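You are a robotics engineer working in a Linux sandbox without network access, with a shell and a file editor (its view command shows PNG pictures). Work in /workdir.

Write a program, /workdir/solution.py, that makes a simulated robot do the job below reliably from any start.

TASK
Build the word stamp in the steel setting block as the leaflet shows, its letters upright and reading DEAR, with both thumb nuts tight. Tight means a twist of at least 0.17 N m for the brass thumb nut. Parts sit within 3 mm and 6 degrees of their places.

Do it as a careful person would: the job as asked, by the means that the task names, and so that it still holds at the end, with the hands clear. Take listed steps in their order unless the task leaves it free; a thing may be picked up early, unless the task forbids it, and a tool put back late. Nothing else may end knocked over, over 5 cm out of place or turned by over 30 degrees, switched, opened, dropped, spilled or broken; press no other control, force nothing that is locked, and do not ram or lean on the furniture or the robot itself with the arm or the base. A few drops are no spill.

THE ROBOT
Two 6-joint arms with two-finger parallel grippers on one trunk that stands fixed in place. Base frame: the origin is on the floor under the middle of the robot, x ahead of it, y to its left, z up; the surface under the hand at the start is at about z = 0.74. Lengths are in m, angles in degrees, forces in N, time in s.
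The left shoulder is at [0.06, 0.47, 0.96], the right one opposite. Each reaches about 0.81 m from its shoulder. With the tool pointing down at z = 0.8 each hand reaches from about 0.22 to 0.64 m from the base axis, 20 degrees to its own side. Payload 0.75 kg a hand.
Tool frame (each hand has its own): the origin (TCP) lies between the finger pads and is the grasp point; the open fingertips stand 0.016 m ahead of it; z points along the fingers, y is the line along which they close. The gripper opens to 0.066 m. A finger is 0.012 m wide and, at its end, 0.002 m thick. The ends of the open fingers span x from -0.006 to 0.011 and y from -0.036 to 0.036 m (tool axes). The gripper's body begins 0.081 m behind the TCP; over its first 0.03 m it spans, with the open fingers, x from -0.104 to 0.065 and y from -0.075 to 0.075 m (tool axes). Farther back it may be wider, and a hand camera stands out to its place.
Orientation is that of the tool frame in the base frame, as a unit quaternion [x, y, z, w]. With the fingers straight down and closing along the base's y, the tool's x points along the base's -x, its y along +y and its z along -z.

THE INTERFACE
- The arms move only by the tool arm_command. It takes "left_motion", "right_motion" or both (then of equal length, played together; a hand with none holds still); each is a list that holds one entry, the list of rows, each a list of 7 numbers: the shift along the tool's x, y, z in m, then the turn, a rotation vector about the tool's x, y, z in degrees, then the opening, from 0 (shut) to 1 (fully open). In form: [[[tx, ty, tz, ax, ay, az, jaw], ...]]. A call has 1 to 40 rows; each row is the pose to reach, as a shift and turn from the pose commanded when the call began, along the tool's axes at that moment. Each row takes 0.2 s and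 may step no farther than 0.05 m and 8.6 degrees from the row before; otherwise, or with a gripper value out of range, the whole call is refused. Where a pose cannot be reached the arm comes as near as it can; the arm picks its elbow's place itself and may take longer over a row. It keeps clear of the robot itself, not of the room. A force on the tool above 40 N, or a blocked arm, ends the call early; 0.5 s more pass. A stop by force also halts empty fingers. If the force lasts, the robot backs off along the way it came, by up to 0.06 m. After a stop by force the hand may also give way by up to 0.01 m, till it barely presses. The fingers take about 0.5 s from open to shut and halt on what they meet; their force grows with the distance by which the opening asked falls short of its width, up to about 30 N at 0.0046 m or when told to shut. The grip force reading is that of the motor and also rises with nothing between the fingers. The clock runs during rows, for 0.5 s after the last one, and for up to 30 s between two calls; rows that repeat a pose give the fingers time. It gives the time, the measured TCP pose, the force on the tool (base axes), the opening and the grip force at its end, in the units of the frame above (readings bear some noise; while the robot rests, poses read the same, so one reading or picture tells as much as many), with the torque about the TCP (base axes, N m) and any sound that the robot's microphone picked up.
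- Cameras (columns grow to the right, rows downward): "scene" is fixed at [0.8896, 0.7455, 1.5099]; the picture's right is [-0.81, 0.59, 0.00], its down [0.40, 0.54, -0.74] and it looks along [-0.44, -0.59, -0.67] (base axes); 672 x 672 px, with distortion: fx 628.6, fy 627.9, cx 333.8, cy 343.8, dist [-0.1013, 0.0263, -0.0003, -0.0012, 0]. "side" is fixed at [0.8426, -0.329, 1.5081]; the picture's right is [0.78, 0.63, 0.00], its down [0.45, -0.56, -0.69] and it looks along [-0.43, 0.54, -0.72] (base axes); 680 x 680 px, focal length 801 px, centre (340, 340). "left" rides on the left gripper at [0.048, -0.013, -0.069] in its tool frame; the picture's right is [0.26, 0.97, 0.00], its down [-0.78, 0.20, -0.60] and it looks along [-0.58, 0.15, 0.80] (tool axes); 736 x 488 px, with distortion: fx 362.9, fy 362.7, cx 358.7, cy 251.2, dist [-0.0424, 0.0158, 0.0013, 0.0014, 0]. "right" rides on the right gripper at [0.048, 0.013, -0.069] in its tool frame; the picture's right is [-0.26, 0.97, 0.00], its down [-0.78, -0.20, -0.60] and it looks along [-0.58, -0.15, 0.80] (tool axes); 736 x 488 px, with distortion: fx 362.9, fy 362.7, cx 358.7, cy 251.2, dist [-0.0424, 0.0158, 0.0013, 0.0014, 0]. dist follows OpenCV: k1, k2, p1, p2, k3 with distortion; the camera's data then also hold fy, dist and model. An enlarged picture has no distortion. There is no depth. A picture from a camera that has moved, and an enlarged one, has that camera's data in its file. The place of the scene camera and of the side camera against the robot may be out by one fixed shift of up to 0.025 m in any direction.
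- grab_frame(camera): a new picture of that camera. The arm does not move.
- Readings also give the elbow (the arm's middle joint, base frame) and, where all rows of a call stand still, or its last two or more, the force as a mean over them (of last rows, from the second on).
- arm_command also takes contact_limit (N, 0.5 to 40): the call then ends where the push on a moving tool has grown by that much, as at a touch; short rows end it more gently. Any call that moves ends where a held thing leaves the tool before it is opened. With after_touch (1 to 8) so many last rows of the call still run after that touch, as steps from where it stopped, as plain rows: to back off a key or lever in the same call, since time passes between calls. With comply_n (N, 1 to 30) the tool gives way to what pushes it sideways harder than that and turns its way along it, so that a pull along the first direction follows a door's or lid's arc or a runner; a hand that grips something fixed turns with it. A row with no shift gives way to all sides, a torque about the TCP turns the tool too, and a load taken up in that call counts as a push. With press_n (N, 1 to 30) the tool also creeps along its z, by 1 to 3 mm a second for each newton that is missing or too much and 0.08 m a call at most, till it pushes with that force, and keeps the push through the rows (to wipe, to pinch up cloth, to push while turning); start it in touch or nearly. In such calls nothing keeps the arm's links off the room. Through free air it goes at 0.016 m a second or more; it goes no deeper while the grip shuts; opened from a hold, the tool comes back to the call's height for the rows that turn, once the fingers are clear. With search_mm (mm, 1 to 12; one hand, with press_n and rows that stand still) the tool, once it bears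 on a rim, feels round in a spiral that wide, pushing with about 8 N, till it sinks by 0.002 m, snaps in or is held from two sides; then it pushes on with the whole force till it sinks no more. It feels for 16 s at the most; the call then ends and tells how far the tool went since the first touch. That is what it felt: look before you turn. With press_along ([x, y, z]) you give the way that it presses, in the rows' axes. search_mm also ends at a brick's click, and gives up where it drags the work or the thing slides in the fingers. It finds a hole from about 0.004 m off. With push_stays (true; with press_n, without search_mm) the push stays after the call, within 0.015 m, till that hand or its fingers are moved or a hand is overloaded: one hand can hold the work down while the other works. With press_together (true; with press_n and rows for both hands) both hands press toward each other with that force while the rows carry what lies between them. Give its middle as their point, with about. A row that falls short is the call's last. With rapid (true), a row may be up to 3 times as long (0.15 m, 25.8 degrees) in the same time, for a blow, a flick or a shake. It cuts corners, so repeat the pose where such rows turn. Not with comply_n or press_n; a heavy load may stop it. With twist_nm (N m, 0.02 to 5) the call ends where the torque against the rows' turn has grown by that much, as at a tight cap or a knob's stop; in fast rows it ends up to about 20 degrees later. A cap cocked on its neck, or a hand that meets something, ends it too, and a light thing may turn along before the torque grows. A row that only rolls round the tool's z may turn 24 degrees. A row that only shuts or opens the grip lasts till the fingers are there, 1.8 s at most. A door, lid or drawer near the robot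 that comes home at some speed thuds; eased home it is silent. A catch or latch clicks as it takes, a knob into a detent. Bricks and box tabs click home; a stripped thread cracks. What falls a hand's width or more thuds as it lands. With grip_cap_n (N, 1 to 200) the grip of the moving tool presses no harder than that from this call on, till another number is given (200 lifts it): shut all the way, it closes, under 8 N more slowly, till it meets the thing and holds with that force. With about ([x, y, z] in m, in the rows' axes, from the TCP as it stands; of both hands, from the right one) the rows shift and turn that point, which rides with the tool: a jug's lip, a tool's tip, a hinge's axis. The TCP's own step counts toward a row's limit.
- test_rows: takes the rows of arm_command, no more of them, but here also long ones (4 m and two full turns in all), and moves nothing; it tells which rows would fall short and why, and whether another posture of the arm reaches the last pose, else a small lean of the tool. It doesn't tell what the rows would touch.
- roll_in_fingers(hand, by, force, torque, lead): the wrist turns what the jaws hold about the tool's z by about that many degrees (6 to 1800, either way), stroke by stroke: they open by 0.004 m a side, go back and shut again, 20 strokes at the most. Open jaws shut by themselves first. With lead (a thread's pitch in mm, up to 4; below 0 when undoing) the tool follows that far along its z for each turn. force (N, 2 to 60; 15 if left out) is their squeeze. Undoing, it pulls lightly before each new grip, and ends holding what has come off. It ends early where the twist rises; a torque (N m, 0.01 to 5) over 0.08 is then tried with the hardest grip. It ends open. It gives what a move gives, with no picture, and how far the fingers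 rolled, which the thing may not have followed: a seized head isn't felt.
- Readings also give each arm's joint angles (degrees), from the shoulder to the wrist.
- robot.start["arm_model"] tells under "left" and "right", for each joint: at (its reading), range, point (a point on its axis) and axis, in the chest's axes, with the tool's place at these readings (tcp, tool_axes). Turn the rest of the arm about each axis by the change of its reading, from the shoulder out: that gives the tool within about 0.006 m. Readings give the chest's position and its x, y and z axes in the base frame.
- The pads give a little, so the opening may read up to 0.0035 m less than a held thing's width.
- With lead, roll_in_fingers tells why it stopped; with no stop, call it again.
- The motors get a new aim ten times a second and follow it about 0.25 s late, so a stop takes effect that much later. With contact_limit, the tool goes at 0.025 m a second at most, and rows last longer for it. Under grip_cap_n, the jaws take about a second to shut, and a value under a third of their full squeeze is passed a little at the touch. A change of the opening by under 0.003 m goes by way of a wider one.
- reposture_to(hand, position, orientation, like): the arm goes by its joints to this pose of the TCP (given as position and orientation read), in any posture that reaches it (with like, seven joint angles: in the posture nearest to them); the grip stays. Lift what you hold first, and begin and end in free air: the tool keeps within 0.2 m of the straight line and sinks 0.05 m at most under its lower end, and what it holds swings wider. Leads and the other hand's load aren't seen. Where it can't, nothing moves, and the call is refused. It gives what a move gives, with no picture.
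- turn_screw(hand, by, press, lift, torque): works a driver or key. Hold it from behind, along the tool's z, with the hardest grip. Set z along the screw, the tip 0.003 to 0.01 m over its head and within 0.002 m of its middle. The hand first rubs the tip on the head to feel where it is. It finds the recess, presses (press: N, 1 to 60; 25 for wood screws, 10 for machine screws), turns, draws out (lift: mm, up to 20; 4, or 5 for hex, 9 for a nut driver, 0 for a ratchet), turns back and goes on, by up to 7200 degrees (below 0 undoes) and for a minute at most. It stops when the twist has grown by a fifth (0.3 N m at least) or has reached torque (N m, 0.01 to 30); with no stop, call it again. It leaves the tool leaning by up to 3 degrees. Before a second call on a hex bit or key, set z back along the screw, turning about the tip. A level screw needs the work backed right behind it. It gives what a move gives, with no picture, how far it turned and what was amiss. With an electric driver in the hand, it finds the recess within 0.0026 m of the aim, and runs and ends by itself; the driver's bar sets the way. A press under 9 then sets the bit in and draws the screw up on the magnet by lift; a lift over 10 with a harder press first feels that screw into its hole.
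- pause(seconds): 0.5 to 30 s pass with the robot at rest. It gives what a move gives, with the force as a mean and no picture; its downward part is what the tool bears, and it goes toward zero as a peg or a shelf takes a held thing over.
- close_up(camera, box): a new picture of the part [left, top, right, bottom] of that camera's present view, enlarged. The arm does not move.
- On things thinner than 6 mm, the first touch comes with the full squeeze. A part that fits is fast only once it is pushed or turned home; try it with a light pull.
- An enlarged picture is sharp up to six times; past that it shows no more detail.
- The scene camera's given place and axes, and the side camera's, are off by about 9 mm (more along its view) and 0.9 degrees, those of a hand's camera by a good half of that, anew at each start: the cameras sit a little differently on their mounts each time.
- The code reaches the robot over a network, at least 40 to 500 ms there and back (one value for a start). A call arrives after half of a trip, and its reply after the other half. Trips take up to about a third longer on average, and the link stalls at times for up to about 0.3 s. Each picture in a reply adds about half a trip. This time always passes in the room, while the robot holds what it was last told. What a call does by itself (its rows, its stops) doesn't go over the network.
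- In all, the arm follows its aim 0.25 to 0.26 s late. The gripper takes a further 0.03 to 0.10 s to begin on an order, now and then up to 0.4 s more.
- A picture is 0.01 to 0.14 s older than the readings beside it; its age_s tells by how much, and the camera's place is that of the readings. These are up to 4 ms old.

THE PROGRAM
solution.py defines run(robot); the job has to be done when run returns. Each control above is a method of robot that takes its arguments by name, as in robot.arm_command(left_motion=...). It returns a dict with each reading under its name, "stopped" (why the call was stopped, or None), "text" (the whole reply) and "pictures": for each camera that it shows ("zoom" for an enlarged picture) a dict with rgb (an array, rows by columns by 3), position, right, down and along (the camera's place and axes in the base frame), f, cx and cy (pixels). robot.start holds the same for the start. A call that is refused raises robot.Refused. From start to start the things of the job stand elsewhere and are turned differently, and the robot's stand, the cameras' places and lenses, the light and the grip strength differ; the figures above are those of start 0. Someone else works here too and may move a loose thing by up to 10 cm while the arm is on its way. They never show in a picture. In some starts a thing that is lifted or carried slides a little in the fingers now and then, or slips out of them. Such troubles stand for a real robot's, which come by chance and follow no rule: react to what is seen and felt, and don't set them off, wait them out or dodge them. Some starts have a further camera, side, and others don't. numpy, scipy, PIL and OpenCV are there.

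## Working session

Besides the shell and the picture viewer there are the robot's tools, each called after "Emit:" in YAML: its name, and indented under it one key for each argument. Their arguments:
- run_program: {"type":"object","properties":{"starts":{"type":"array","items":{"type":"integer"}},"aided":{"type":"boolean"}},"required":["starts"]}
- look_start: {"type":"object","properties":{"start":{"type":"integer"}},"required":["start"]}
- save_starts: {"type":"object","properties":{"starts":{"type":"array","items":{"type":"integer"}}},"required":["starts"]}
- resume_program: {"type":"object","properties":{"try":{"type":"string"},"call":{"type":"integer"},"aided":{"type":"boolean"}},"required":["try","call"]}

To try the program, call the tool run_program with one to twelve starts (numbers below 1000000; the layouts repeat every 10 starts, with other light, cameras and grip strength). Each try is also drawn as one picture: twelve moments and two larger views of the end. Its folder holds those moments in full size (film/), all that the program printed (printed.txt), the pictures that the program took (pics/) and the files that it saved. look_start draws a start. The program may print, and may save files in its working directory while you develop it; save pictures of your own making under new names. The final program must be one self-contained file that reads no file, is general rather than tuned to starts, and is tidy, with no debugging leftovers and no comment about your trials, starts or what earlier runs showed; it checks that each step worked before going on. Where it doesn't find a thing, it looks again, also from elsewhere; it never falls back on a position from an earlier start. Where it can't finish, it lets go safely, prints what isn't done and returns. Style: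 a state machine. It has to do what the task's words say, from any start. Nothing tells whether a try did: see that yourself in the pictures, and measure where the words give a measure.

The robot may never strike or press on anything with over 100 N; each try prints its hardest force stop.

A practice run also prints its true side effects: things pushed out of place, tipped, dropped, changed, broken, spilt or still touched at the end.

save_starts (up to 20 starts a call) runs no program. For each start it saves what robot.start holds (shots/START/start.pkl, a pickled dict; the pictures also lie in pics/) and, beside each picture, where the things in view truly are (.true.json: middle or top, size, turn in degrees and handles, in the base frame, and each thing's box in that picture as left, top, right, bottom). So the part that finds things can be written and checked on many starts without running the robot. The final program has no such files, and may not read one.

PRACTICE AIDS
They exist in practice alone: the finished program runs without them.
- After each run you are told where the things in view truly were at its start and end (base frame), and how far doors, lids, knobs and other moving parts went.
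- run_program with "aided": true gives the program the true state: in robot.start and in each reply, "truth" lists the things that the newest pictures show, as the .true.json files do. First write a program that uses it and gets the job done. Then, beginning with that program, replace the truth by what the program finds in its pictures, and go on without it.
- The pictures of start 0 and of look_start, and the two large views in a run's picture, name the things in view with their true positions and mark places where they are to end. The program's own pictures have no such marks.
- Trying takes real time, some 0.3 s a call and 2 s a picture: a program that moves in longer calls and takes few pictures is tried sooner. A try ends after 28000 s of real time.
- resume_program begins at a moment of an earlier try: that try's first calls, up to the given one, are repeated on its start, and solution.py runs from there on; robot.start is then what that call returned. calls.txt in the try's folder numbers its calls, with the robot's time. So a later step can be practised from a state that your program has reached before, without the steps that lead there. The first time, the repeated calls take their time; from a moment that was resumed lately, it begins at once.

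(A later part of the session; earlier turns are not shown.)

```bash
cd /workdir; cat src/a_geom.py src/b_vision.py src/c_kin.py
```

```text
import copy
import enum
import itertools

import cv2
import numpy as np
from scipy.spatial import ConvexHull
from scipy.spatial.transform import Rotation

MM = 1e-3
UP = np.array([0.0, 0.0, 1.0])


# ---------------------------------------------------------------- geometry

def pose(rot=None, at=(0, 0, 0)):
    out = np.eye(4)
    if rot is not None:
        out[:3, :3] = rot
    out[:3, 3] = at
    return out


def shift(x=0.0, y=0.0, z=0.0):
    return pose(None, (x, y, z))


def rotation(vector):
    return cv2.Rodrigues(np.asarray(vector, float))[0]


def rotvec(rot):
    return Rotation.from_matrix(rot[:3, :3]).as_rotvec()


def turn(axis, degrees):
    return pose(rotation(np.eye(3)['xyz'.index(axis)] * np.radians(degrees)))


def inv(t):
    return pose(t[:3, :3].T, -t[:3, :3].T @ t[:3, 3])


def apply(t, points):
    return np.asarray(points, float) @ t[:3, :3].T + t[:3, 3]


def unit(v):
    v = np.asarray(v, float)
    return v / np.maximum(np.linalg.norm(v, axis=-1, keepdims=True), 1e-12)


def wrap(degrees, period=360.0):
    return (degrees + period / 2) % period - period / 2


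def yaw_of(t):
    return np.degrees(np.arctan2(t[1, 0] - t[0, 1], t[0, 0] + t[1, 1]))


def angle_between(a, b):
    return np.degrees(np.arccos(np.clip(unit(a) @ unit(b), -1, 1)))


def step_of(t):
    """A pose as six numbers: shift and rotation vector."""
    return np.r_[t[:3, 3], rotvec(t)]


def pose_of(step):
    return pose(rotation(step[3:]), step[:3])


def adjoint(t):
    """Carries a small shift and turn from the frame t into the frame that t is given in."""
    rot = t[:3, :3]
    return np.block([[rot, np.cross(t[:3, 3], rot.T).T], [np.zeros((3, 3)), rot]])


def spread(mm, degrees):
    """The covariance of a pose from its standard errors along and about the three axes."""
    return np.diag(np.r_[np.ones(3) * mm * MM, np.ones(3) * np.radians(degrees)] ** 2)


class Solid:
    """A convex body."""

    BEVELS = unit([d for d in itertools.product((-2, -1, 0, 1, 2), repeat=3) if 2 in np.abs(d)])

    def __init__(self, points):
        self.points = np.asarray(points, float)
        self.low, self.high = self.points.min(axis=0), self.points.max(axis=0)
        self.planes = np.unique(np.round(ConvexHull(self.points).equations, 6), axis=0)
        self.fence = np.vstack([self.planes, np.c_[self.BEVELS, -(self.points @ self.BEVELS.T).max(axis=0)]])

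    def distance(self, points):
        return (points @ self.fence[:, :3].T + self.fence[:, 3]).max(axis=-1)

    def hides(self, eye, points, margin):
        """Which of the points lie behind the body, grown by margin, as seen from eye."""
        at_eye = self.planes[:, :3] @ eye + self.planes[:, 3] - margin
        rate = self.planes[:, :3] @ (points - eye).T + 1e-12
        cross = -at_eye[:, None] / rate
        return np.where(rate < 0, cross, 0).max(axis=0) < np.where(rate > 0, np.minimum(cross, 1), 1).min(axis=0)


def hull(points):
    return Solid(np.array(points, float) * MM)


def box(x0, x1, y0, y1, z0, z1):
    return hull(list(itertools.product((x0, x1), (y0, y1), (z0, z1))))


def drum(x, *rings):
    """An upright round body at x through rings (z, radius)."""
    around = np.linspace(0, 2 * np.pi, 12, endpoint=False)
    return hull([(x + r * np.cos(a), r * np.sin(a), z) for z, r in rings for a in around])


def outline(corners, z):
    """The closed chain of edges through corners (x, y) at height z."""
    points = [(x, y, z) for x, y in corners]
    return [(points[i - 1], points[i]) for i in range(len(points))]


def rectangle(length, width, z, x=0.0):
    return outline([(x + i * length / 2, j * width / 2) for i, j in ((-1, -1), (1, -1), (1, 1), (-1, 1))], z)


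def uprights(length, width, z0, z1):
    return [((i * length / 2, j * width / 2, z0), (i * length / 2, j * width / 2, z1))
            for i in (-1, 1) for j in (-1, 1)]


class Shape:
    """What a camera can see of a part, given in mm, with the origin in the middle of its foot.

    lines: straight edges; rings: level circles (x, z, radius); rods: upright round bodies whose
    flanks show (x, radius, z0, z1); balls: (z, radius); solids: convex bodies that hide edges.
    """

    def __init__(self, lines=(), rings=(), rods=(), balls=(), solids=()):
        self.lines = np.array(lines, float).reshape(-1, 2, 3) * MM
        self.rings, self.rods, self.balls = (np.array(v, float) * MM for v in (rings, rods, balls))
        self.solids = list(solids)

    def pieces(self, eye, length):
        """The edges as seen from eye, cut into pieces of about this length: middles and half spans."""
        lines = list(self.lines)
        for x, radius, z0, z1 in self.rods:
            toward = eye[:2] - (x, 0)
            opening = np.arccos(min(1.0, radius / max(np.linalg.norm(toward), 1e-9)))
            for a in np.arctan2(toward[1], toward[0]) + np.array([opening, -opening]):
                lines.append(np.array([(x + radius * np.cos(a), radius * np.sin(a), z) for z in (z0, z1)]))
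        circles = [(np.array([x, 0, z]), radius, np.eye(3)[0], np.eye(3)[1]) for x, z, radius in self.rings]
        for z, radius in self.balls:
            toward = eye - (0, 0, z)
            sine = radius / np.linalg.norm(toward)
            across = unit(np.cross(toward, (0.3, 0.9, 0.1)))
            circles.append(((0, 0, z) + toward * sine ** 2, radius * np.sqrt(1 - sine ** 2),
                            across, np.cross(unit(toward), across)))
        middles, spans = [], []
        for a, b in lines:
            count = max(1, int(round(np.linalg.norm(b - a) / length)))
            middles.append(a + (b - a) * ((np.arange(count) + 0.5) / count)[:, None])
            spans.append(np.tile((b - a) / count * 0.36, (count, 1)))
        for centre, radius, e1, e2 in circles:
            count = max(10, int(round(2 * np.pi * radius / length)))
            a = np.linspace(0, 2 * np.pi, count, endpoint=False)[:, None]
            middles.append(centre + radius * (np.cos(a) * e1 + np.sin(a) * e2))
            spans.append(radius * min(0.12, 2.2 / count) * (np.cos(a) * e2 - np.sin(a) * e1))
        return np.vstack(middles), np.vstack(spans)


# ---------------------------------------------------------------- pictures and edge fitting

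class Picture:
    """One picture with its lens. Points are given in the camera's own frame."""

    def __init__(self, data):
        self.rgb = np.asarray(data['rgb'], np.float32)
        self.height, self.width = self.rgb.shape[:2]
        self.f = np.array([data['f'], data.get('fy', data['f'])], float)
        self.centre = np.array([data['cx'], data['cy']], float) - 0.5
        self.dist = np.array(data.get('dist', np.zeros(5)), float)
        axes = np.array([data['right'], data['down'], data['along']], float).T
        self.given = pose(Rotation.from_matrix(axes).as_matrix(), data['position'])
        self.smooth = cv2.GaussianBlur(self.rgb, (0, 0), 0.6)

    def pixels(self, points):
        depth = np.maximum(points[..., 2], 1e-4)
        x, y = points[..., 0] / depth, points[..., 1] / depth
        k1, k2, p1, p2, k3 = self.dist.tolist()
        r2 = np.minimum(x * x + y * y, 2.5)
        gain = 1 + r2 * (k1 + r2 * (k2 + r2 * k3))
        u = x * gain + 2 * p1 * x * y + p2 * (r2 + 2 * x * x)
        v = y * gain + 2 * p2 * x * y + p1 * (r2 + 2 * y * y)
        return np.stack([u, v], axis=-1) * self.f + self.centre

    def rays(self, pixels):
        lens = np.array([[self.f[0], 0, self.centre[0]], [0, self.f[1], self.centre[1]], [0, 0, 1]])
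        flat = cv2.undistortPoints(np.asarray(pixels, float).reshape(-1, 1, 2), lens, self.dist)[:, 0]
        return np.c_[flat, np.ones(len(flat))]

    def inside(self, pixels, margin=3):
        u, v = pixels[..., 0], pixels[..., 1]
        return (u > margin) & (u < self.width - 1 - margin) & (v > margin) & (v < self.height - 1 - margin)

    def sample(self, pixels, image=None):
        grid = np.asarray(pixels, np.float32)
        flat = grid.reshape(grid.shape[0], -1, 2)
        image = self.smooth if image is None else image
        out = cv2.remap(image, flat, None, cv2.INTER_LINEAR, borderMode=cv2.BORDER_REPLICATE)
        return out.reshape(grid.shape[:-1] + image.shape[2:])


def directions(image, blur):
    """For each pixel the direction of its edge as a doubled angle, of length 1 on a clear edge."""
    soft = cv2.GaussianBlur(image, (0, 0), max(0.6, blur / 2))
    add = np.ones((1, 3))
    gain = (max(1.0, blur / 1.5) / 4 / (25 + 0.12 * cv2.transform(soft, add))) ** 2
    gx, gy = cv2.Sobel(soft, -1, 1, 0), cv2.Sobel(soft, -1, 0, 1)
    xx, yy, xy = (cv2.transform(a * b, add) * gain for a, b in ((gx, gx), (gy, gy), (gx, gy)))
    total = xx + yy + 0.04
    return cv2.GaussianBlur(cv2.merge([(xx - yy) / total, 2 * xy / total]), (0, 0), blur)


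def doubled(along):
    """The doubled angle of the normal to edges that run along these directions."""
    t = unit(along)
    return np.c_[t[:, 1] ** 2 - t[:, 0] ** 2, -2 * t[:, 0] * t[:, 1]]


def unhidden(points, bodies):
    """Which points (camera frame) are behind none of bodies: (solids, pose in the camera, margin)."""
    seen = points[:, 2] > 0.01
    for solids, place, margin in bodies:
        back = inv(place)
        local = apply(back, points)
        for solid in solids:
            seen &= ~solid.hides(back[:3, 3], local, margin)
    return seen


class Edges:
    """The visible edge pieces of a shape at a guessed pose, and the steps in the picture near each."""

    def __init__(self, picture, shape, place, others, reach, piece_px=11):
        self.picture = picture
        eye = inv(place)[:3, 3]
        length = np.clip(piece_px * np.linalg.norm(eye - (0, 0, 0.015)) / picture.f[0], 1.5 * MM, 8 * MM)
        self.length = length
        middles, spans = shape.pieces(eye, length)
        facing = unhidden(apply(place, middles), [(shape.solids, place, -0.3 * MM)])
        self.possible = facing.sum()
        ends = [apply(place, middles + k * spans) for k in (-1, 1)]
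        first, last = picture.pixels(ends[0]), picture.pixels(ends[1])
        keep = picture.inside(first) & picture.inside(last) & (np.linalg.norm(last - first, axis=1) > 1.5)
        keep &= facing & unhidden(ends[0], others) & unhidden(ends[1], others)
        self.index = np.flatnonzero(keep)
        self.points = middles[keep]
        self.count = len(self.points)
        if not self.count:
            return
        self.origin = picture.pixels(apply(place, self.points))
        self.half = half = (last - first)[keep] / 2
        self.normal = unit(half[:, ::-1] * (1, -1))
        self.offsets = np.arange(-reach, reach + 0.25, 0.5)
        wide = np.arange(-reach - 1, reach + 1.25, 0.5)
        grid = (self.origin[:, None, None] + wide[None, :, None, None] * self.normal[:, None, None]
                + np.linspace(-1, 1, 7)[None, None, :, None] * half[:, None, None])
        profile = picture.sample(grid).mean(axis=2)
        step = np.linalg.norm(profile[:, 4:] - profile[:, :-4], axis=2)
        self.step = step / (25 + 0.35 * (profile[:, 4:] + profile[:, :-4]).mean(axis=2) / 2)
        middle, before, after = self.step[:, 1:-1], self.step[:, :-2], self.step[:, 2:]
        peak = (middle > before) & (middle >= after) & (middle > 0.08)
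        self.strength = np.where(peak, middle / (middle + 0.35), 0)
        bend = np.minimum(before - 2 * middle + after, -1e-6)
        self.peaks = self.offsets[1:-1] + 0.5 * np.clip(0.5 * (before - after) / bend, -1, 1)

    def moved(self, points):
        """How far along their normals the pieces lie from where they were sought (camera frame)."""
        return ((self.picture.pixels(points) - self.origin) * self.normal).sum(axis=-1)

    def rates(self, place):
        """Pixels along the normals for each of the six small moves of the shape in its own frame."""
        now = self.moved(apply(place, self.points))
        return np.stack([(self.moved(apply(place @ pose_of(d), self.points)) - now) / 1e-5
                         for d in np.eye(6) * 1e-5], axis=1), now

    def match(self, now, sigma):
        """For each piece the way to the likeliest step in the picture, and its weight."""
        gap = self.peaks - now[:, None]
        score = self.strength / (1 + (gap / sigma) ** 2) ** 2
        best = score.argmax(axis=1)
        rows = np.arange(self.count)
        return gap[rows, best], score[rows, best]


def hunt(picture, shape, place, cov, others):
    """The pose near place whose edges lie best on the picture's, from a cloud of tries that shrinks."""
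    edges = Edges(picture, shape, place, others, 2, piece_px=9)
    if edges.count < 8:
        return place
    pick = np.linspace(0, edges.count - 1, min(edges.count, 140)).astype(int)
    points, normals, origin = edges.points[pick], doubled(edges.half[pick]), edges.origin[pick]
    root = np.linalg.cholesky(cov)
    levers = np.array([((d[:3] + np.cross(d[3:], points)) @ place[:3, :3].T).ravel() for d in np.eye(6)])

    def project(tries):
        moved = (tries @ root.T @ levers).reshape(len(tries), -1, 3) + apply(place, points)
        return picture.pixels(moved.astype(np.float32))

    random = np.random.default_rng(0)
    tries = np.vstack([np.zeros(6), random.standard_normal((3000, 6)) * 1.3])
    scatter = np.sqrt(((project(tries[:100]) - origin) ** 2).sum(axis=2).mean())
    width = 1.3
    while scatter > 2.5:
        field = directions(picture.rgb, min(max(1.0, scatter / 6), 6.0))
        pixels = project(tries)
        found = picture.sample(pixels, field) * picture.inside(pixels)[..., None]
        score = found.reshape(len(tries), -1) @ normals.ravel() / len(points)
        best = tries[np.argsort(0.002 * (tries ** 2).sum(axis=1) - score)[:30]]
        scatter, width = scatter / 2.2, width / 2.2
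        tries = np.vstack([best, np.repeat(best, 50, axis=0) + random.standard_normal((1500, 6)) * width])
    return place @ pose_of(root @ tries[0])


class Sight:
    """The pose of a shape in a picture, fitted to its edges from start under a prior (place, cov).

    score is the share of its visible edges that were found, share how much of it is in view. The
    picture alone asks for the move d from self.place that makes d'.info.d / 2 - pull.d smallest.
    """

    def __init__(self, picture, shape, place, cov, start, others):
        self.place, self.score, self.share, self.count = start, 0.0, 0.0, 0
        firmness = np.linalg.inv(cov)
        for reach, sigma in ((9, 3.5), (6, 2.0), (4, 1.0), (3, 0.8)):
            edges = Edges(picture, shape, self.place, others, reach)
            if edges.count < 8:
                return
            rates, now = edges.rates(self.place)
            off, move = step_of(inv(place) @ self.place), np.zeros(6)
            for _ in range(5):
                gap, weight = edges.match(now + rates @ move, sigma)
                self.info = rates.T @ (rates * weight[:, None]) * 3
                ask = rates.T @ (weight * gap) * 3 - firmness @ (off + move)
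                move += np.linalg.solve(self.info + firmness, ask)
            self.place = self.place @ pose_of(move)
        self.pull = firmness @ (off + move)
        self.score = np.mean((np.abs(gap) < 1.2) & (weight > 0.1))
        self.count, self.share = edges.count, edges.count / edges.possible


def scan(picture, look, table, bounds, others, keep):
    """Likely poses (camera frame) of a part that stands on the plane table, within bounds of it.

    The picture is laid flat at the height of the part's face, and the face's edges are tried there.
    """
    middles, spans = look.shape.pieces(np.array([0.0, 0.0, 1.0]), look.grain * MM)
    flat = (np.abs(middles[:, 2] - look.face * MM) < 1.5 * MM) & (spans[:, 2] == 0)
    grain = look.grain * MM
    middles, spans = middles[flat, :2] / grain, spans[flat, :2]
    half = int(np.linalg.norm(middles, axis=1).max()) + 2
    xs, ys = (np.arange(low - half * grain, high + half * grain, grain) for low, high in bounds)
    grid = apply(table, np.dstack([*np.meshgrid(xs, ys), np.full((len(ys), len(xs)), look.face * MM)]))
    pixels = picture.pixels(grid)
    seen = picture.inside(pixels) & (grid[..., 2] > 0.4 * np.linalg.norm(grid, axis=2))
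    sparse = grid[::4, ::4]
    free = unhidden(sparse.reshape(-1, 3), others).reshape(sparse.shape[:2]).astype(np.uint8)
    seen &= cv2.resize(cv2.erode(free, None), None, fx=4, fy=4)[:len(ys), :len(xs)] > 0
    if not seen.any():
        return []
    rows, columns = np.nonzero(seen)
    top, left = max(rows.min() - 2 * half, 0), max(columns.min() - 2 * half, 0)
    crop = np.s_[top:rows.max() + 2 * half + 1, left:columns.max() + 2 * half + 1]
    shrink = grain * picture.f[0] / np.median(np.linalg.norm(grid[seen], axis=1))
    source = cv2.GaussianBlur(picture.rgb, (0, 0), max(0.3, 0.4 * shrink))
    field = directions(picture.sample(pixels[crop], source), 0.8) * seen[crop][..., None]
    best = best_yaw = None
    for yaw in look.yaws:
        rot = turn('z', yaw)[:2, :2]
        cells = np.rint(middles @ rot.T).astype(int) + half
        stencil = np.zeros((2 * half + 1, 2 * half + 1, 2), np.float32)
        np.add.at(stencil, (cells[:, 1], cells[:, 0]), doubled(spans @ rot.T))
        response = cv2.matchTemplate(field, stencil, cv2.TM_CCORR) / len(cells)
        if best is None:
            best, best_yaw = response, np.zeros(response.shape)
        best_yaw[response > best] = yaw
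        best = np.maximum(best, response)
    found = []
    while len(found) < keep and best.max() > look.faintest:
        row, column = np.unravel_index(best.argmax(), best.shape)
        found.append(table @ shift(xs[left + column + half], ys[top + row + half]) @ turn('z', best_yaw[row, column]))
        cv2.circle(best, (int(column), int(row)), int(0.012 / grain), 0, -1)
    return found


# ---------------------------------------------------------------- kinematics

SIDES = {'left': 1, 'right': -1}
UPPER_ARM, FOREARM, HAND = (0.05967, 0.3), 0.3, 0.1997
STRETCH = np.hypot(*UPPER_ARM) + FOREARM
LIMITS = np.array([(-175, 175), (-104, 70), (2, 178), (-175, 175), (-105, 126), (-175, 175)], float)


def shoulder_of(sign):
    return np.array([0.06, 0.47 * sign, 0.96])


def links(sign, q):
    """The frames of shoulder, elbow, wrist and tool at joint angles q."""
    shoulder = pose(None, shoulder_of(sign)) @ turn('z', -sign * q[0]) @ turn('y', q[1])
    elbow = shoulder @ shift(UPPER_ARM[0], 0, UPPER_ARM[1]) @ turn('y', q[2] - 90)
    wrist = elbow @ shift(FOREARM) @ turn('x', -sign * q[3]) @ turn('y', q[4])
    return shoulder, elbow, wrist, wrist @ shift(HAND) @ turn('x', -sign * q[5]) @ turn('y', 90)


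def tool_at(sign, q):
    return links(sign, q)[3]


def joints_for(sign, tool):
    """The joint angles for a tool pose with the elbow up; a wrist out of reach is drawn in."""
    to_wrist = tool[:3, 3] - HAND * tool[:3, 2] - shoulder_of(sign)
    upper, bend = np.hypot(*UPPER_ARM), np.arctan2(*UPPER_ARM)
    far = min(np.linalg.norm(to_wrist), STRETCH)
    at_shoulder = np.arccos(np.clip((upper ** 2 + far ** 2 - FOREARM ** 2) / (2 * upper * far), -1, 1))
    at_elbow = np.arccos(np.clip((far ** 2 - upper ** 2 - FOREARM ** 2) / (2 * upper * FOREARM), -1, 1))
    q = np.degrees([-sign * np.arctan2(to_wrist[1], to_wrist[0]),
                    np.arctan2(np.hypot(*to_wrist[:2]), to_wrist[2]) - at_shoulder - bend, at_elbow + bend])
    m = inv(turn('z', -sign * q[0]) @ turn('y', q[1] + q[2] - 90)) @ tool @ turn('y', -90)
    return np.r_[q, np.degrees([-sign * np.arctan2(m[1, 0], -m[2, 0]), np.arccos(np.clip(m[0, 0], -1, 1)),
                                -sign * np.arctan2(m[0, 1], m[0, 2])])]


def jacobian(sign, q):
    """The tool's shift (m) and turn (rad), in base axes, for one radian of each joint."""
    shoulder, elbow, wrist, tool = links(sign, q)
    axes = np.array([-sign * UP, shoulder[:3, 1], elbow[:3, 1], -sign * elbow[:3, 0], wrist[:3, 1], -sign * wrist[:3, 0]])
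    points = np.array([f[:3, 3] for f in (shoulder, shoulder, elbow, elbow, wrist, wrist)])
    return np.vstack([np.cross(axes, tool[:3, 3] - points).T, axes.T])


def hanging(at, yaw):
    """The tool pointing down at this place; at yaw 0 its camera looks along the base's x."""
    return pose(None, at) @ turn('z', yaw) @ turn('y', 180)
```

```bash
cd /workdir; cat src/d_parts.py src/e_belief.py
```

```text
# ---------------------------------------------------------------- the parts (mm)

WORD = 'DEAR'
PITCH, STUD_X = 21.5, 54.0
POCKET_FLOOR, FRAME_TOP, STUD_TIP = 10.0, 13.9, 50.0
LETTER_NECK, LETTER_TOP, PLATE_TOP, NUT_TOP = 17.0, 31.0, 9.7, 14.0
LETTER_SEAT = FRAME_TOP - LETTER_NECK
PLATE_SEAT = LETTER_SEAT + LETTER_TOP
NUT_SEAT = PLATE_SEAT + PLATE_TOP
NUT_WIDTH, THREAD_PITCH, THREAD_LENGTH = 25.0, 1.0, 6.0
FINGERTIP = 16.0
FOOT_BAR = [(-6.7, -10.1), (6.7, -10.1), (6.7, -8.55), (-6.7, -8.55)]
GLYPHS = {
    'D': [[(-5.3, 7.8), (-5.3, -5.2), (0.8, -5.2), (2.6, -4.8), (4.2, -3.9), (5.9, -1.7), (6.4, 0.6), (6.2, 3.4),
           (5.0, 5.7), (3.8, 6.8), (1.9, 7.5), (-0.6, 7.8)],
          [(-2.6, 5.8), (-0.1, 5.8), (2.3, 5.0), (3.4, 3.7), (3.8, 1.3), (3.4, -1.0), (1.5, -2.9), (-0.7, -3.2),
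           (-2.6, -3.2)]],
    'E': [[(-4.9, 7.8), (-4.9, -5.2), (5.9, -5.2), (5.9, -3.2), (-2.2, -3.2), (-2.2, 0.4), (4.9, 0.4), (4.9, 2.4),
           (-2.2, 2.4), (-2.2, 5.8), (5.5, 5.8), (5.5, 7.8)]],
    'A': [[(-1.5, 7.7), (-6.3, -5.3), (-3.6, -5.3), (-2.4, -2.0), (2.6, -2.0), (3.8, -5.3), (6.5, -5.3), (1.7, 7.7)],
          [(0.1, 5.7), (2.0, 0.0), (-1.8, 0.0)]],
    'R': [[(-5.7, 7.7), (-5.7, -5.3), (-3.0, -5.3), (-3.0, -0.4), (0.3, -0.4), (3.4, -5.3), (6.3, -5.3), (2.9, 0.1),
           (4.9, 1.3), (5.7, 2.7), (5.7, 4.6), (5.0, 6.2), (4.0, 7.0), (2.0, 7.7)],
          [(-3.0, 5.6), (1.9, 5.5), (2.9, 4.5), (2.9, 2.9), (1.7, 1.8), (-3.0, 1.8)]],
}


class Look:
    """How to find one sort of part.

    face: the height of its top face; spots: points on that face; paint(colours, which): whether the
    colours at those spots that show suit it; period: the turn after which it looks the same; grain
    (mm) and yaw_step: how finely to scan; faintest: the least answer of a scan that is followed up.
    """

    def __init__(self, shape, face, spots, paint, period, grain, yaw_step, faintest):
        self.yaws, self.surest = np.arange(0, period, yaw_step), 0.5
        self.shape, self.face, self.paint = shape, face, paint
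        self.spots = np.array([(x, y, face) for x, y in spots]) * MM
        self.period, self.grain, self.yaw_step, self.faintest = period, grain, yaw_step, faintest
        self.corners = np.vstack([solid.points for solid in shape.solids])
        self.size = np.ptp(self.corners[:, :2], axis=0).max()


def grey(colours, _):
    return np.median(np.ptp(colours, axis=1) / (colours.max(axis=1) + 25)) < 0.3


def red(colours, _):
    r, g, b = colours.T + 5
    return np.mean((r > 1.3 * g) & (g - b < 0.15 * (r - b))) > 0.6


def brass(colours, _):
    r, g, b = colours.T + 5
    return np.mean((g - b > 0.55 * (r - b)) & (g < 1.12 * r) & (b < 0.92 * g)) > 0.6


def wall(axis, length, top, bevel, *faces):
    """A wall along axis between two faces (place, inward), whose inward faces are bevelled at the top."""
    section = [(at - inward * back, z) for at, inward in faces for back, z in ((0, 0), (0, top - 1.3), (bevel, top))]
    return hull([(end, across, z) if axis == 'x' else (across, end, z)
                 for across, z in section for end in (-length / 2, length / 2)])


def block_look():
    lines = (rectangle(160, 62, 16) + rectangle(160, 62, 2.7) + uprights(160, 62, 2.7, 16) + rectangle(133.8, 41.4, 16)
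             + rectangle(130.8, 38.8, POCKET_FLOOR) + rectangle(86, 22.8, POCKET_FLOOR))
    solids = [box(-80, 80, -31, 31, 0, POCKET_FLOOR)]
    for end in (-1, 1):
        solids += [wall('x', 160, 16, 1.3, (31 * end, 0), (19.4 * end, -end)),
                   wall('y', 62, 16, 1.5, (80 * end, 0), (65.4 * end, -end))]
    spots = itertools.product(range(-70, 71, 14), (-26, 26))
    return Look(Shape(lines, solids=solids), 16, spots, grey, 180, 2.5, 3, 0.13)


def frame_look():
    lines = rectangle(130, 38, FRAME_TOP) + rectangle(130, 38, 0) + uprights(130, 38, 0, FRAME_TOP)
    for slot in range(4):
        lines += rectangle(16.9, 18.7, FRAME_TOP - 1.3, (slot - 1.5) * PITCH)
    studs = (-STUD_X, STUD_X)
    solids = [wall('y', 38, FRAME_TOP, 0.9, (x - 2.3, -1), (x + 2.3, 1)) for x in (-PITCH, 0, PITCH)]
    for end in (-1, 1):
        solids += [wall('x', 130, FRAME_TOP, 0.9, (19 * end, 0), (9.35 * end, -end)),
                   wall('y', 38, FRAME_TOP, 0.9, (65 * end, 0), (40.7 * end, -end)),
                   drum(STUD_X * end, (0, 3), (45, 3), (STUD_TIP, 1.2))]
    shape = Shape(lines, rods=[(x, 3, 16, 44) for x in studs], solids=solids)
    return Look(shape, FRAME_TOP, itertools.product(range(-60, 61, 12), (-15, 15)), grey, 180, 2.0, 3, 0.13)


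def letter_look(letter):
    lines = (rectangle(19.6, 24, LETTER_TOP) + rectangle(20, 24, LETTER_NECK) + uprights(20, 24, LETTER_NECK, 30)
             + rectangle(16, 17.8, 2.3) + uprights(16, 17.8, 2.3, LETTER_NECK))
    strokes = GLYPHS[letter] + [FOOT_BAR]
    for stroke in strokes:
        lines += outline(stroke, LETTER_TOP)
    spots = list(itertools.product(np.arange(-8, 8.1, 1), np.arange(-10.3, 10, 1)))
    inked = np.array([sum(cv2.pointPolygonTest(np.float32(s), p, False) > 0 for s in strokes) % 2 for p in spots])

    def printed(colours, which):
        light = colours.mean(axis=1)
        return light.std() > 8 and inked[which].std() > 0 and np.corrcoef(light, inked[which])[0, 1] < -0.72

    solids = [box(-10, 10, -12, 12, LETTER_NECK, LETTER_TOP), box(-8, 8, -8.9, 8.9, 0, LETTER_NECK)]
    return Look(Shape(lines, solids=solids), LETTER_TOP, spots, printed, 360, 1.0, 12, 0.15)


def handle_look():
    lines = rectangle(130, 28, PLATE_TOP) + rectangle(130, 28, 0) + uprights(130, 28, 0, PLATE_TOP)
    knob = drum(0, *[(43.8 + 13.2 * np.sin(a), 13.2 * np.cos(a)) for a in np.radians([-70, -35, 0, 35, 70])])
    shape = Shape(lines, rings=[(x, PLATE_TOP, 3.3) for x in (-STUD_X, STUD_X)], balls=[(43.8, 13.2)],
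                  solids=[box(-65, 65, -14, 14, 0, PLATE_TOP), drum(0, (0, 10), (35, 8)), knob])
    return Look(shape, PLATE_TOP, itertools.product(range(-60, 61, 12), (-10, 10)), red, 180, 2.0, 3, 0.13)


def nut_look():
    shape = Shape(rings=[(0, NUT_TOP, 11.95), (0, NUT_TOP, 3.35), (0, 4, 12.4)], rods=[(0, 12.5, 5, 13)],
                  solids=[drum(0, (4, 12.3), (NUT_TOP, 12.0))])
    spots = [(r * np.cos(a), r * np.sin(a)) for r in (6, 9.5) for a in np.radians(np.arange(0, 360, 30))]
    return Look(shape, NUT_TOP, spots, brass, 1, 1.0, 1, 0.2)


def leaflet_look():
    ends = (-200, 200)
    lines = rectangle(400, 194, 4) + [((x, -97, 4), (x, 54.6, 265)) for x in ends]
    board = hull([(x, y + back, z) for x in ends for y, z in ((-97, 4), (54.6, 265)) for back in (0, 2)])
    props = hull([(x, y, z) for x in (-135, 135) for y, z in ((-94, 4), (85, 4), (25, 205))])
    spots = itertools.product((-190, -175, -160, 160, 175, 190), range(-80, 90, 20))
    look = Look(Shape(lines, solids=[board, props, box(-200, 200, -97, 97, 0, 4)]), 4, spots, grey, 360, 4, 3, 0.05)
    look.yaws, look.surest = np.arange(-120, -59, 3), 0.75
    return look


def fingers_shape(opening):
    """The two fingers in the tool frame at this opening (m)."""
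    lines, solids = [], []
    for sign in (-1, 1):
        def at(x, y, z):
            return x, sign * (opening / MM / 2 - 0.15 + y), z

        front, outer, back = at(9, 0, 16), at(9, 1.7, 16), at(-0.9, 0, 16)
        lines += [(front, outer), (front, back), (outer, at(17.5, 18.1, -24)), (back, at(-14.5, 3.7, -24))]
        waist = [at(x, y, -34) for x in (19.6, -18) for y in (4.6, 22.3)]
        root = [at(x, y, z) for x in (29, -27) for y in (6, 27) for z in (-47, -62)]
        solids += [hull([front, outer, back, at(-0.9, 1.7, 16)] + waist), hull(waist + root)]
    return Shape(lines, solids=solids)


class Hold:
    """A way to grip a part: the fingertips reach deep mm past the point at, with this turn and lean.

    That point lies aside mm along the tool's x, where the pads are. Only a final hold will do for
    putting the part into its seat.
    """

    def __init__(self, at, deep, yaw, lean, width, cost=0.0, final=True, aside=1.2):
        self.tool = (shift(*np.multiply(at, MM)) @ turn('z', yaw) @ turn('y', 180 + lean)
                     @ shift(-aside * MM, 0, (deep - FINGERTIP) * MM))
        self.width, self.cost, self.final = width * MM, cost, final


class Part:
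    """A thing of the job. mouth: how far (mm) over its seat it first meets what it goes into."""

    def __init__(self, name, look, holds=(), mouth=0.0):
        self.name, self.look, self.holds, self.mouth = name, look, holds, mouth * MM
        self.bulk, self.berth = look.shape.solids, 0.0

    def __repr__(self):
        return self.name


def make_parts():
    """The block, the frame, the handle, the letters in their order, the two nuts and the leaflet."""
    leans = (0, -10, 10, -20, 20, -30, 30, -40, 40)
    block = Part('setting block', block_look())
    frame = Part('frame', frame_look(),
                 [Hold((x, 0, 10), 3.5, yaw, lean, 38, abs(x) / 25)
                  for x in (0, -20, 20) for yaw in (0, 180) for lean in leans], mouth=16 - POCKET_FLOOR)
    handle = Part('handle', handle_look(),
                  [Hold((x, 0, 6), 3.5, yaw, lean, 28) for x, yaw in ((-18, 0), (18, 180)) for lean in leans],
                  mouth=STUD_TIP - PLATE_SEAT)
    letter_holds = [Hold((0, 0, 24), 4.5, yaw, lean, 20 if yaw % 180 else 24, final=not yaw % 180)
                    for yaw in (0, 90, 180, 270) for lean in leans]
    letters = [Part('letter ' + letter, letter_look(letter), letter_holds, mouth=FRAME_TOP - LETTER_SEAT)
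               for letter in WORD]
    nut, nut_holds = nut_look(), [Hold((0, 0, 9), 2.2, yaw, lean, NUT_WIDTH, final=not lean, aside=1.7)
                                  for yaw in range(0, 360, 30) for lean in (0, -12, 12, -22, 22, -32, 32)]
    nuts = [Part(name + ' nut', nut, nut_holds, mouth=STUD_TIP - NUT_SEAT) for name in ('first', 'second')]
    leaflet = Part('leaflet', leaflet_look())
    leaflet.bulk = [hull([(x, y, z) for x in (-200, 200) for y, z in ((-99, 0), (97, 0), (97, 4), (55, 266))])]
    leaflet.berth = 4 * MM
    return [block, frame, handle] + letters + nuts + [leaflet]


# ---------------------------------------------------------------- what is known

TABLE_Z = 0.74
TABLE = 'table'
JOINT_DOUBT = np.array([0.7, 0.6, 0.6, 3.0, 3.0, 4.5])
STAND_DOUBT = spread((5, 5, 3), (0.35, 0.35, 0))
WANDER = spread(0.5, 0.12)
ON_TABLE, PERCHED = spread((40, 40, 0.1), (0.1, 0.1, 20)), spread((40, 40, 6), (8, 8, 20))


class Belief:
    """A Kalman filter over the arms' stands and joint offsets, the hand cameras' mounts and the parts' poses.

    Each arm also has a small pose error, its wander, that fades as the arm moves on. A part rests on
    the table, on another part or in a hand (named by its side), and its pose is kept relative to that.
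    """

    def __init__(self, parts):
        keys = list(itertools.product(SIDES, ('stand', 'joints', 'mount', 'wander'))) + [TABLE] + list(parts)
        self.slot = {key: slice(6 * i, 6 * i + 6) for i, key in enumerate(keys)}
        self.x = np.zeros(6 * len(keys))
        self.cov = np.zeros((len(self.x), len(self.x)))
        self.support, self.base, self.joints = {}, {}, {}
        self.reset(TABLE, spread((0, 0, 2), 0))
        for side in SIDES:
            self.reset((side, 'stand'), STAND_DOUBT)
            self.reset((side, 'joints'), np.diag(np.radians(JOINT_DOUBT) ** 2))
            self.reset((side, 'mount'), spread(5, 0.45))
            self.reset((side, 'wander'), WANDER)

    def copy(self):
        twin = copy.copy(self)
        for name in ('x', 'cov', 'support', 'base', 'joints'):
            setattr(twin, name, getattr(self, name).copy())
        return twin

    def reset(self, key, cov):
        slot = self.slot[key]
        self.x[slot] = self.cov[slot] = self.cov[:, slot] = 0
        self.cov[slot, slot] = cov

    def loosen(self, key, cov):
        self.cov[self.slot[key], self.slot[key]] += cov

    def seat(self, part, support, place, cov):
        """From now on the part rests on support, at place in its frame."""
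        self.support[part], self.base[part] = support, place
        self.reset(part, cov)

    def forget(self, part):
        self.support.pop(part, None)

    def knows(self, part):
        return part == TABLE or part in SIDES or (part in self.support and self.knows(self.support[part]))

    def stack(self, part):
        """The part and all that it rests on, from the table up."""
        return self.stack(self.support[part]) + [part] if part in self.support else []

    def nudge(self, part, place, cov):
        """The part has been moved to this pose in the base frame, give or take cov."""
        self.base[part] = inv(self.place(self.support[part])) @ place @ inv(pose_of(self.x[self.slot[part]]))
        self.loosen(part, cov)

    def arm_at(self, side, q):
        """Takes note of an arm's joint readings."""
        if side in self.joints:
            way = step_of(inv(tool_at(SIDES[side], self.joints[side])) @ tool_at(SIDES[side], q))
            kept = np.exp(-(np.linalg.norm(way[:3]) + 0.1 * np.linalg.norm(way[3:])) / 0.15)
            slot = self.slot[side, 'wander']
            self.x[slot] *= kept
            self.cov[slot] *= kept
            self.cov[:, slot] *= kept
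            self.cov[slot, slot] += WANDER * (1 - kept ** 2)
        self.joints[side] = q

    def stand(self, side):
        shoulder = shift(*shoulder_of(SIDES[side]))
        return shoulder @ pose_of(self.x[self.slot[side, 'stand']]) @ inv(shoulder)

    def tool(self, side, q):
        """Where the tool truly is at joint readings q."""
        tool = self.stand(side) @ tool_at(SIDES[side], q + np.degrees(self.x[self.slot[side, 'joints']]))
        wander = self.x[self.slot[side, 'wander']]
        return pose(rotation(wander[3:]) @ tool[:3, :3], tool[:3, 3] + wander[:3])

    def readings_for(self, side, tool):
        """The joint readings at which the tool truly has this pose."""
        wander = self.x[self.slot[side, 'wander']]
        plain = inv(self.stand(side)) @ pose(rotation(-wander[3:]) @ tool[:3, :3], tool[:3, 3] - wander[:3])
        return joints_for(SIDES[side], plain) - np.degrees(self.x[self.slot[side, 'joints']])

    def locate(self, key):
        """The pose in the base frame of a hand, a camera, the table or a part, and its rates by the state."""
        if key in SIDES:
            place = self.tool(key, self.joints[key])
            rates, carry = np.zeros((6, len(self.x))), adjoint(shift(*place[:3, 3]))
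            true_q = self.joints[key] + np.degrees(self.x[self.slot[key, 'joints']])
            rates[:, self.slot[key, 'stand']] = adjoint(shift(*shoulder_of(SIDES[key])))
            rates[:, self.slot[key, 'joints']] = carry @ jacobian(SIDES[key], true_q)
            rates[:, self.slot[key, 'wander']] = carry
            return place, rates
        if key == TABLE:
            under, rates = shift(z=TABLE_Z), np.zeros((6, len(self.x)))
        else:
            under, rates = self.locate(self.support[key])
            under = under @ self.base[key]
        step = self.x[self.slot[key]]
        rates[:, self.slot[key]] = adjoint(under @ shift(*step[:3]))
        return under @ pose_of(step), rates

    def place(self, key):
        return self.locate(key)[0]

    def between(self, a, b):
        """The pose of b in the frame of a, and the rates of its small moves in its own frame."""
        (first, first_rates), (second, second_rates) = self.locate(a), self.locate(b)
        return inv(first) @ second, adjoint(inv(second)) @ (second_rates - first_rates)

    def expect(self, a, b):
        place, rates = self.between(a, b)
        return place, rates @ self.cov @ rates.T

    def learn(self, camera, key, sight, size):
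        """Takes in a sight of a thing of this size; tells how surprising it was (chi squared)."""
        eye = inv(sight.place)[:3, 3]
        floor = spread(0.1, np.degrees(0.2 * MM / size))
        floor[:3, :3] += np.outer(eye, eye) * (0.12 * MM / size) ** 2
        soften = np.linalg.inv(np.eye(6) + sight.info @ floor)
        info, pull = soften @ sight.info, soften @ sight.pull
        prior = self.x.copy()
        for _ in range(4):
            place, rates = self.between(camera, key)
            off = step_of(inv(sight.place) @ place) + rates @ (prior - self.x)
            cov = rates @ self.cov @ rates.T
            share = np.linalg.inv(np.eye(6) + info @ cov)
            ask = share @ (pull - info @ off)
            self.x = prior + self.cov @ rates.T @ ask
        gain = self.cov @ rates.T
        self.cov = self.cov - gain @ share @ info @ gain.T
        self.cov = (self.cov + self.cov.T) / 2
        return ask @ (cov + np.linalg.inv(info + np.eye(6))) @ ask
```

```bash
cd /workdir; cat src/f_eyes.py src/g_arm.py
```

```text
# ---------------------------------------------------------------- looking

ZONE = (0.22, 0.6), (-0.3, 0.42)
CELL = 2 * MM


def around(at, radius):
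    return (at[0] - radius, at[0] + radius), (at[1] - radius, at[1] + radius)


class Eyes:
    """Reads the hand cameras' pictures into the belief."""

    def __init__(self, parts, mounts):
        self.parts = parts
        self.belief = Belief(parts)
        for side, mount in mounts.items():
            self.belief.support[side, 'mount'], self.belief.base[side, 'mount'] = side, mount
        self.picture = self.side = self.camera = self.fingers = None
        xs, ys = np.meshgrid(*(np.arange(low, high, CELL) for low, high in ZONE))
        self.cells = np.dstack([xs, ys, np.full(xs.shape, TABLE_Z)])
        self.bare = np.zeros(self.cells.shape[:2], bool)

    def show(self, side, picture, q, opening):
        """Makes this picture, taken at joint readings q, the one that is looked at."""
        self.picture, self.side, self.camera = picture, side, (side, 'mount')
        self.fingers = fingers_shape(opening)
        self.belief.arm_at(side, q)

    def screens(self, belief, but=()):
        """What may hide edges in the picture: the fingers and the known parts."""
        back = inv(belief.place(self.camera))
        bodies = [(self.fingers.solids, back @ belief.place(self.side), 0.8 * MM)]
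        return bodies + [(part.look.shape.solids, back @ belief.place(part), 0.5 * MM)
                         for part in self.parts if part not in but and belief.knows(part)]

    def riders(self, part):
        """The part and all that rests on it."""
        return [part] + [other for other in self.parts if part in self.belief.stack(other)[:-1]]

    def gauge_fingers(self):
        """Finds the empty fingers in the picture, which tells how the camera sits on the hand."""
        place, cov = self.belief.expect(self.camera, self.side)
        cov = cov + spread(0.3, 0.1)
        sight = Sight(self.picture, self.fingers, place, cov, hunt(self.picture, self.fingers, place, cov, []), [])
        if sight.score < 0.5:
            return False
        self.belief.learn(self.camera, self.side, sight, 0.05)
        return True

    def sight(self, belief, part, slack, pinned=False, least=0.3):
        """The part as seen near where the belief has it, give or take slack; None if it isn't there."""
        place, cov = belief.expect(self.camera, part)
        cov = cov + slack + spread(0.2, 0.2)
        cloud = cov
        if pinned:
            ray = unit(inv(place)[:3, 3])
            pin = np.diag([0, 0, 0, 0, 0, np.radians(part.look.yaw_step) ** -2])
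            pin[:3, :3] = (np.eye(3) - np.outer(ray, ray)) / (1.2 * part.look.grain * MM) ** 2
            cloud = np.linalg.inv(np.linalg.inv(cov) + pin)
        shape, others = part.look.shape, self.screens(belief, [part])
        sight = Sight(self.picture, shape, place, cov, hunt(self.picture, shape, place, cloud, others), others)
        if sight.score < part.look.surest or sight.share < least:
            return None
        plain = not pinned and (sight.score > 0.8 or belief.support[part] != TABLE)
        return sight if plain or self.painted(part.look, sight.place, others) else None

    def painted(self, look, place, others):
        spots = apply(place, look.spots)
        pixels = self.picture.pixels(spots)
        which = self.picture.inside(pixels) & unhidden(spots, others + [(look.shape.solids, place, -0.3 * MM)])
        return which.mean() > 0.15 and look.paint(self.picture.sample(pixels[which][None])[0], which)

    def agrees(self, part, sight):
        """Takes in a sight if it suits the belief; tells whether it did."""
        trial = self.belief.copy()
        suits = trial.learn(self.camera, part, sight, part.look.size) < 20
        if suits:
            self.belief = trial
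        return suits

    def confirm(self, part, least=0.3):
        """Whether the part shows where it is believed to be, which sharpens the belief."""
        sight = self.sight(self.belief, part, spread(0, 0), least=least)
        return bool(sight) and self.agrees(part, sight)

    def track(self, part, slack, least=0.3):
        """Updates a part that may have moved by about slack; tells whether it was seen."""
        sight = self.sight(self.belief, part, slack, least=least)
        if sight and not self.agrees(part, sight):
            self.belief.loosen(part, slack)
            self.belief.learn(self.camera, part, sight, part.look.size)
        return bool(sight)

    def in_view(self, part):
        """Whether most of the part would show in the picture, were it where it is believed to be."""
        edges = Edges(self.picture, part.look.shape, self.belief.between(self.camera, part)[0],
                      self.screens(self.belief, [part]), 1)
        return edges.count > 0.8 * edges.possible

    def doubt(self, part, side, tool):
        """How roughly (m) one picture from this tool pose would place a part that stands level."""
        back = inv(tool @ self.belief.between(side, (side, 'mount'))[0])
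        bodies = [(self.fingers.solids, back @ tool, 2 * MM)]
        for other in self.parts:
            if other is not part and self.belief.knows(other):
                held = self.belief.support[other] == side
                place = tool @ self.belief.between(side, other)[0] if held else self.belief.place(other)
                bodies.append((other.look.shape.solids, back @ place, 2 * MM))
        place = back @ self.belief.place(part)
        edges = Edges(self.picture, part.look.shape, place, bodies, 1)
        if edges.count < 8:
            return np.inf
        rates = edges.rates(place)[0][:, [0, 1, 5]] / (1, 1, 0.06)
        return np.sqrt(np.trace(np.linalg.inv(rates.T @ rates + np.eye(3))))

    def find(self, part, bounds, tries=3, height=0.0, prior=ON_TABLE):
        """Seeks a part at this height over the table, within bounds (x and y ranges); tells whether it was seen."""
        camera, table = self.belief.place(self.camera), self.belief.place(TABLE)
        others, best = self.screens(self.belief, self.riders(part)), None
        for guess in scan(self.picture, part.look, inv(camera) @ table @ shift(z=height), bounds, others, tries):
            trial = self.belief.copy()
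            trial.seat(part, TABLE, inv(table) @ camera @ guess, prior)
            if self.taken(trial, part):
                continue
            sight = self.sight(trial, part, spread(0, 0), pinned=True)
            if sight and sight.score > 0.62 and (best is None or sight.score * sight.share ** 0.5 > best[0]):
                best = sight.score * sight.share ** 0.5, trial, sight
        if best is None:
            return False
        _, trial, sight = best
        if self.belief.support.get(part) == TABLE:
            sight = self.same_way(part, sight, trial)
            if self.agrees(part, sight):
                return True
        trial.learn(self.camera, part, sight, part.look.size)
        self.belief = trial
        return True

    def find_at(self, part, support, place, prior):
        """Seeks a part near this place on a support; tells whether it was seen."""
        trial = self.belief.copy()
        trial.seat(part, support, place, prior)
        sight = self.sight(trial, part, spread(0, 0), least=0.5)
        if sight and sight.score > 0.7 and self.painted(part.look, sight.place, self.screens(trial, [part])):
            trial.learn(self.camera, part, sight, part.look.size)
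            self.belief = trial
        return self.belief is trial

    def taken(self, trial, part):
        """Whether another part is known to stand where the trial has this one."""
        core = apply(trial.place(part), (0, 0, 7 * MM))
        return any(solid.distance(apply(inv(trial.place(other)), core)) < 4 * MM
                   for other in self.parts if other not in self.riders(part) and trial.knows(other)
                   for solid in other.bulk)

    def same_way(self, part, sight, trial):
        """Of the turns at which a part looks the same, takes the one nearest to its believed turn."""
        turned = yaw_of(inv(sight.place) @ self.belief.between(self.camera, part)[0])
        flip = turn('z', turned - wrap(turned, part.look.period))
        trial.base[part] = trial.base[part] @ flip
        carry = adjoint(flip)
        sight.place, sight.info, sight.pull = sight.place @ flip, carry.T @ sight.info @ carry, carry.T @ sight.pull
        return sight

    def map_table(self):
        """Notes which of the table's cells in view are bare: of even colour, or taken only by the job's parts."""
        points = apply(inv(self.belief.place(self.camera)), self.cells)
        pixels, ranges = self.picture.pixels(points), np.linalg.norm(points, axis=2)
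        seen = self.picture.inside(pixels, 6) & (points[..., 2] > 0.5 * ranges)
        fingers, *parts = [(solids, place, 5 * MM) for solids, place, _ in self.screens(self.belief, self.parts[-1:])]
        seen[seen] = unhidden(points[seen], [fingers])
        if seen.any():
            blur = 0.6 * CELL * self.picture.f[0] / np.median(ranges[seen])
            flat = self.picture.sample(pixels, cv2.GaussianBlur(self.picture.rgb, (0, 0), blur))
            light, dark = cv2.dilate(flat, None), cv2.erode(flat, None)
            even = (light - dark).max(axis=2) < 0.18 * (25 + light.max(axis=2))
            self.bare[seen] = even[seen] | ~unhidden(points[seen], parts)

    def at_cells(self, grid, points):
        """The values of a grid over the table's cells under these points."""
        columns, rows = np.rint((points[:, :2] - self.cells[0, 0, :2]) / CELL).astype(int).T
        return grid[rows.clip(0, len(grid) - 1), columns.clip(0, grid.shape[1] - 1)]


# ---------------------------------------------------------------- moving

SAG = np.array([0.0, -1.13, -0.38, 0.0, 0.0, 0.0])
PLAY = np.array([0.12, 0.72, 0.33, 0.09, 0.1, 0.22])
FULL_OPENING = 0.066
ROLL_STIFFNESS = 0.107


class Trouble(Exception):
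    """A step didn't work as it should."""


def line(sign, start, end, step=0.02):
    """Joint angles along the straight way from start to end, with the wrist kept within its range."""
    a, b = tool_at(sign, start)[:3, 3], tool_at(sign, end)[:3, 3]
    count = int(max(np.linalg.norm(b - a) / step, np.abs(end - start).max() / (step * 400))) + 1
    shares = np.arange(1, count) / count
    return [joints_for(sign, pose(tool_at(sign, start + s * (end - start))[:3, :3], a + s * (b - a)))
            for s in shares] + [end]


class Arm:
    """One arm, led joint by joint so that its sag and the play of its friction are made up for."""

    def __init__(self, robot, side):
        self.robot, self.side, self.sign = robot, side, SIDES[side]
        self.way, self.jaw = np.zeros(6), FULL_OPENING
        self.read(robot.start)
        self.lost_aim()
        self.mount = inv(self.tool) @ Picture(robot.start['pictures'][side]).given

    def read(self, reply):
        side = self.side
        self.reply = reply
        self.tool = pose(Rotation.from_quat(reply[side + '_orientation']).as_matrix(), reply[side + '_position'])
        self.q = joints_for(self.sign, self.tool)
        self.opening = reply[side + '_gripper_width']
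        self.push = reply.get(side + '_mean force', reply[side + '_ft_force'])[2]
        self.torque = -np.dot(reply[side + '_wrist_torque'], self.tool[:3, 2])

    def call(self, control, **arguments):
        try:
            self.read(getattr(self.robot, control)(**arguments))
        except self.robot.Refused as refusal:
            raise Trouble(f'{control} was refused: {refusal}')
        return self.reply

    def rows(self, steps, **options):
        """Plays rows given as poses from the present aim; tells why they were stopped, if they were."""
        jaw = float(np.clip(self.jaw / FULL_OPENING, 0, 1))
        rows = [[*step[:3].tolist(), *np.degrees(step[3:]).tolist(), jaw] for step in steps]
        return self.call('arm_command', **{self.side + '_motion': [rows]}, **options)['stopped']

    def anchor(self, q):
        """Goes to joint angles q through free air, after which the aim is known exactly."""
        tool = tool_at(self.sign, q + SAG)
        self.call('reposture_to', hand=self.side, position=tool[:3, 3].tolist(),
                  orientation=Rotation.from_matrix(tool[:3, :3]).as_quat().tolist(),
                  like=np.insert(q, 2, 0.0).tolist())
        self.aim, self.sag, self.anchored = q + SAG, SAG.copy(), True
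        self.way = np.sign(self.aim - self.sag - self.q)

    def lost_aim(self):
        """After the robot has moved its aim by itself, it lies about where the arm rests."""
        self.aim, self.sag, self.anchored = self.q + SAG + self.way * PLAY, SAG.copy(), False

    def visit(self, aims):
        """Plays one row for each of these nearby aims; tells why it was stopped, if it was."""
        back = inv(tool_at(self.sign, self.aim))
        before, stopped = self.q, self.rows([step_of(back @ tool_at(self.sign, aim)) for aim in aims])
        self.aim = aims[-1]
        self.way = np.where(np.abs(self.q - before) > 0.15, np.sign(self.q - before), self.way)
        if stopped:
            self.lost_aim()
        return stopped

    def trim(self, change):
        """Turns the wrist's three joints a little. They stick in small moves, so they are shaken loose first."""
        wanted, aim = self.q[3:] + change, self.aim.copy()
        moved = np.abs(change) > (0.07, 0.07, 0.25)
        aim[3:] = np.where(moved, wanted, self.q[3:]) + self.sag[3:]
        shaken = aim - np.r_[0, 0, 0, 1.0 * moved]
        stopped = self.visit([shaken, shaken, aim, aim])
        self.sag[3:] += 0.5 * moved * np.clip(wanted - self.q[3:], -0.5, 0.5)
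        return stopped

    def sink(self, drop, straight):
        """Lowers the aim by the shoulder alone, or straight down with the wrist's help."""
        rates, change = jacobian(self.sign, self.q), np.zeros(6)
        joints, axes = ([1, 3, 4], [0, 1, 2]) if straight else ([1], [2])
        change[joints] = np.degrees(np.linalg.solve(rates[axes][:, joints], -drop * UP[axes]))
        return self.visit([self.aim + change * share for share in (0.5, 1, 1, 1)])

    def seek(self, down):
        """Presses along down (tool axes) and feels round for the hole that the held part is to sink into."""
        self.rows([np.zeros(6)] * 5, press_n=6, search_mm=3, press_along=down.tolist())
        self.lost_aim()

    def roll(self, path):
        """Plays a path that mainly turns the last joint, which shakes the others free of their friction."""
        aims = [q + np.r_[self.sag[:5], 0] for q in path]
        return self.visit(aims + aims[-1:] * 2)

    def note_sag(self):
        """After a free roll the joints rest at their aim less their sag."""
        self.sag[:5] += 0.5 * np.clip(self.aim - self.q - self.sag, -0.5, 0.5)[:5]

    def twist(self):
        """How hard (N m) the hand turns clockwise, from how far its last joint lags."""
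        return self.sign * (self.q[5] - self.aim[5]) * ROLL_STIFFNESS

    def follow(self, path, free=True):
        """Leads the arm along a path of joint readings; tells why it was stopped, if it was."""
        aims, turning_point = [self.aim], self.q.copy()
        led = np.zeros(6, bool)
        for q in path:
            moved = np.abs(q - turning_point) > 0.03
            self.way = np.where(moved, np.sign(q - turning_point), self.way)
            turning_point = np.where(moved, q, turning_point)
            led |= moved
            aims += line(self.sign, aims[-1], np.where(led, q + self.sag + self.way * PLAY, self.aim), 0.04)
        aims = [self.aim] + self.paced(aims) + [aims[-1]] * 2
        while len(aims) > 1:
            back = inv(tool_at(self.sign, aims[0]))
            steps = [step_of(back @ tool_at(self.sign, aim)) for aim in aims[1:41]]
            count = next((i for i, step in enumerate(steps) if np.linalg.norm(step[3:]) > 2.8), len(steps))
            stopped = self.rows(steps[:count])
            aims = aims[count:]
            self.aim = aims[0]
            if stopped:
                self.lost_aim()
                return stopped
        self.sag += 0.7 * free * led * np.clip(self.aim - self.q - self.sag - self.way * PLAY, -1, 1)
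        return None

    def paced(self, aims):
        """The aims as rows of an even pace that starts and ends gently."""
        tools = [tool_at(self.sign, aim) for aim in aims]
        steps = [step_of(inv(a) @ b) for a, b in zip(tools, tools[1:])]
        costs = [max(np.linalg.norm(s[:3]) / 0.035, np.degrees(np.linalg.norm(s[3:])) / 7.5) + 1e-6 for s in steps]
        marks = np.r_[0, np.cumsum(costs)]
        times = np.linspace(0, 1, int(1.3 * marks[-1] + 1.5 * np.sqrt(marks[-1])) + 2)[1:]
        along = marks[-1] * (0.5 * times + 0.5 * times ** 2 * (3 - 2 * times))
        return list(np.array([np.interp(along, marks, joint) for joint in np.array(aims).T]).T)

    def grip(self, opening, force=200):
        self.jaw = min(opening, FULL_OPENING)
        self.rows([np.zeros(6)] * 3, grip_cap_n=force)

    def picture(self):
        picture = Picture(self.robot.grab_frame(camera=self.side)['pictures'][self.side])
        self.tool = picture.given @ inv(self.mount)
        self.q = joints_for(self.sign, self.tool)
        return picture
```

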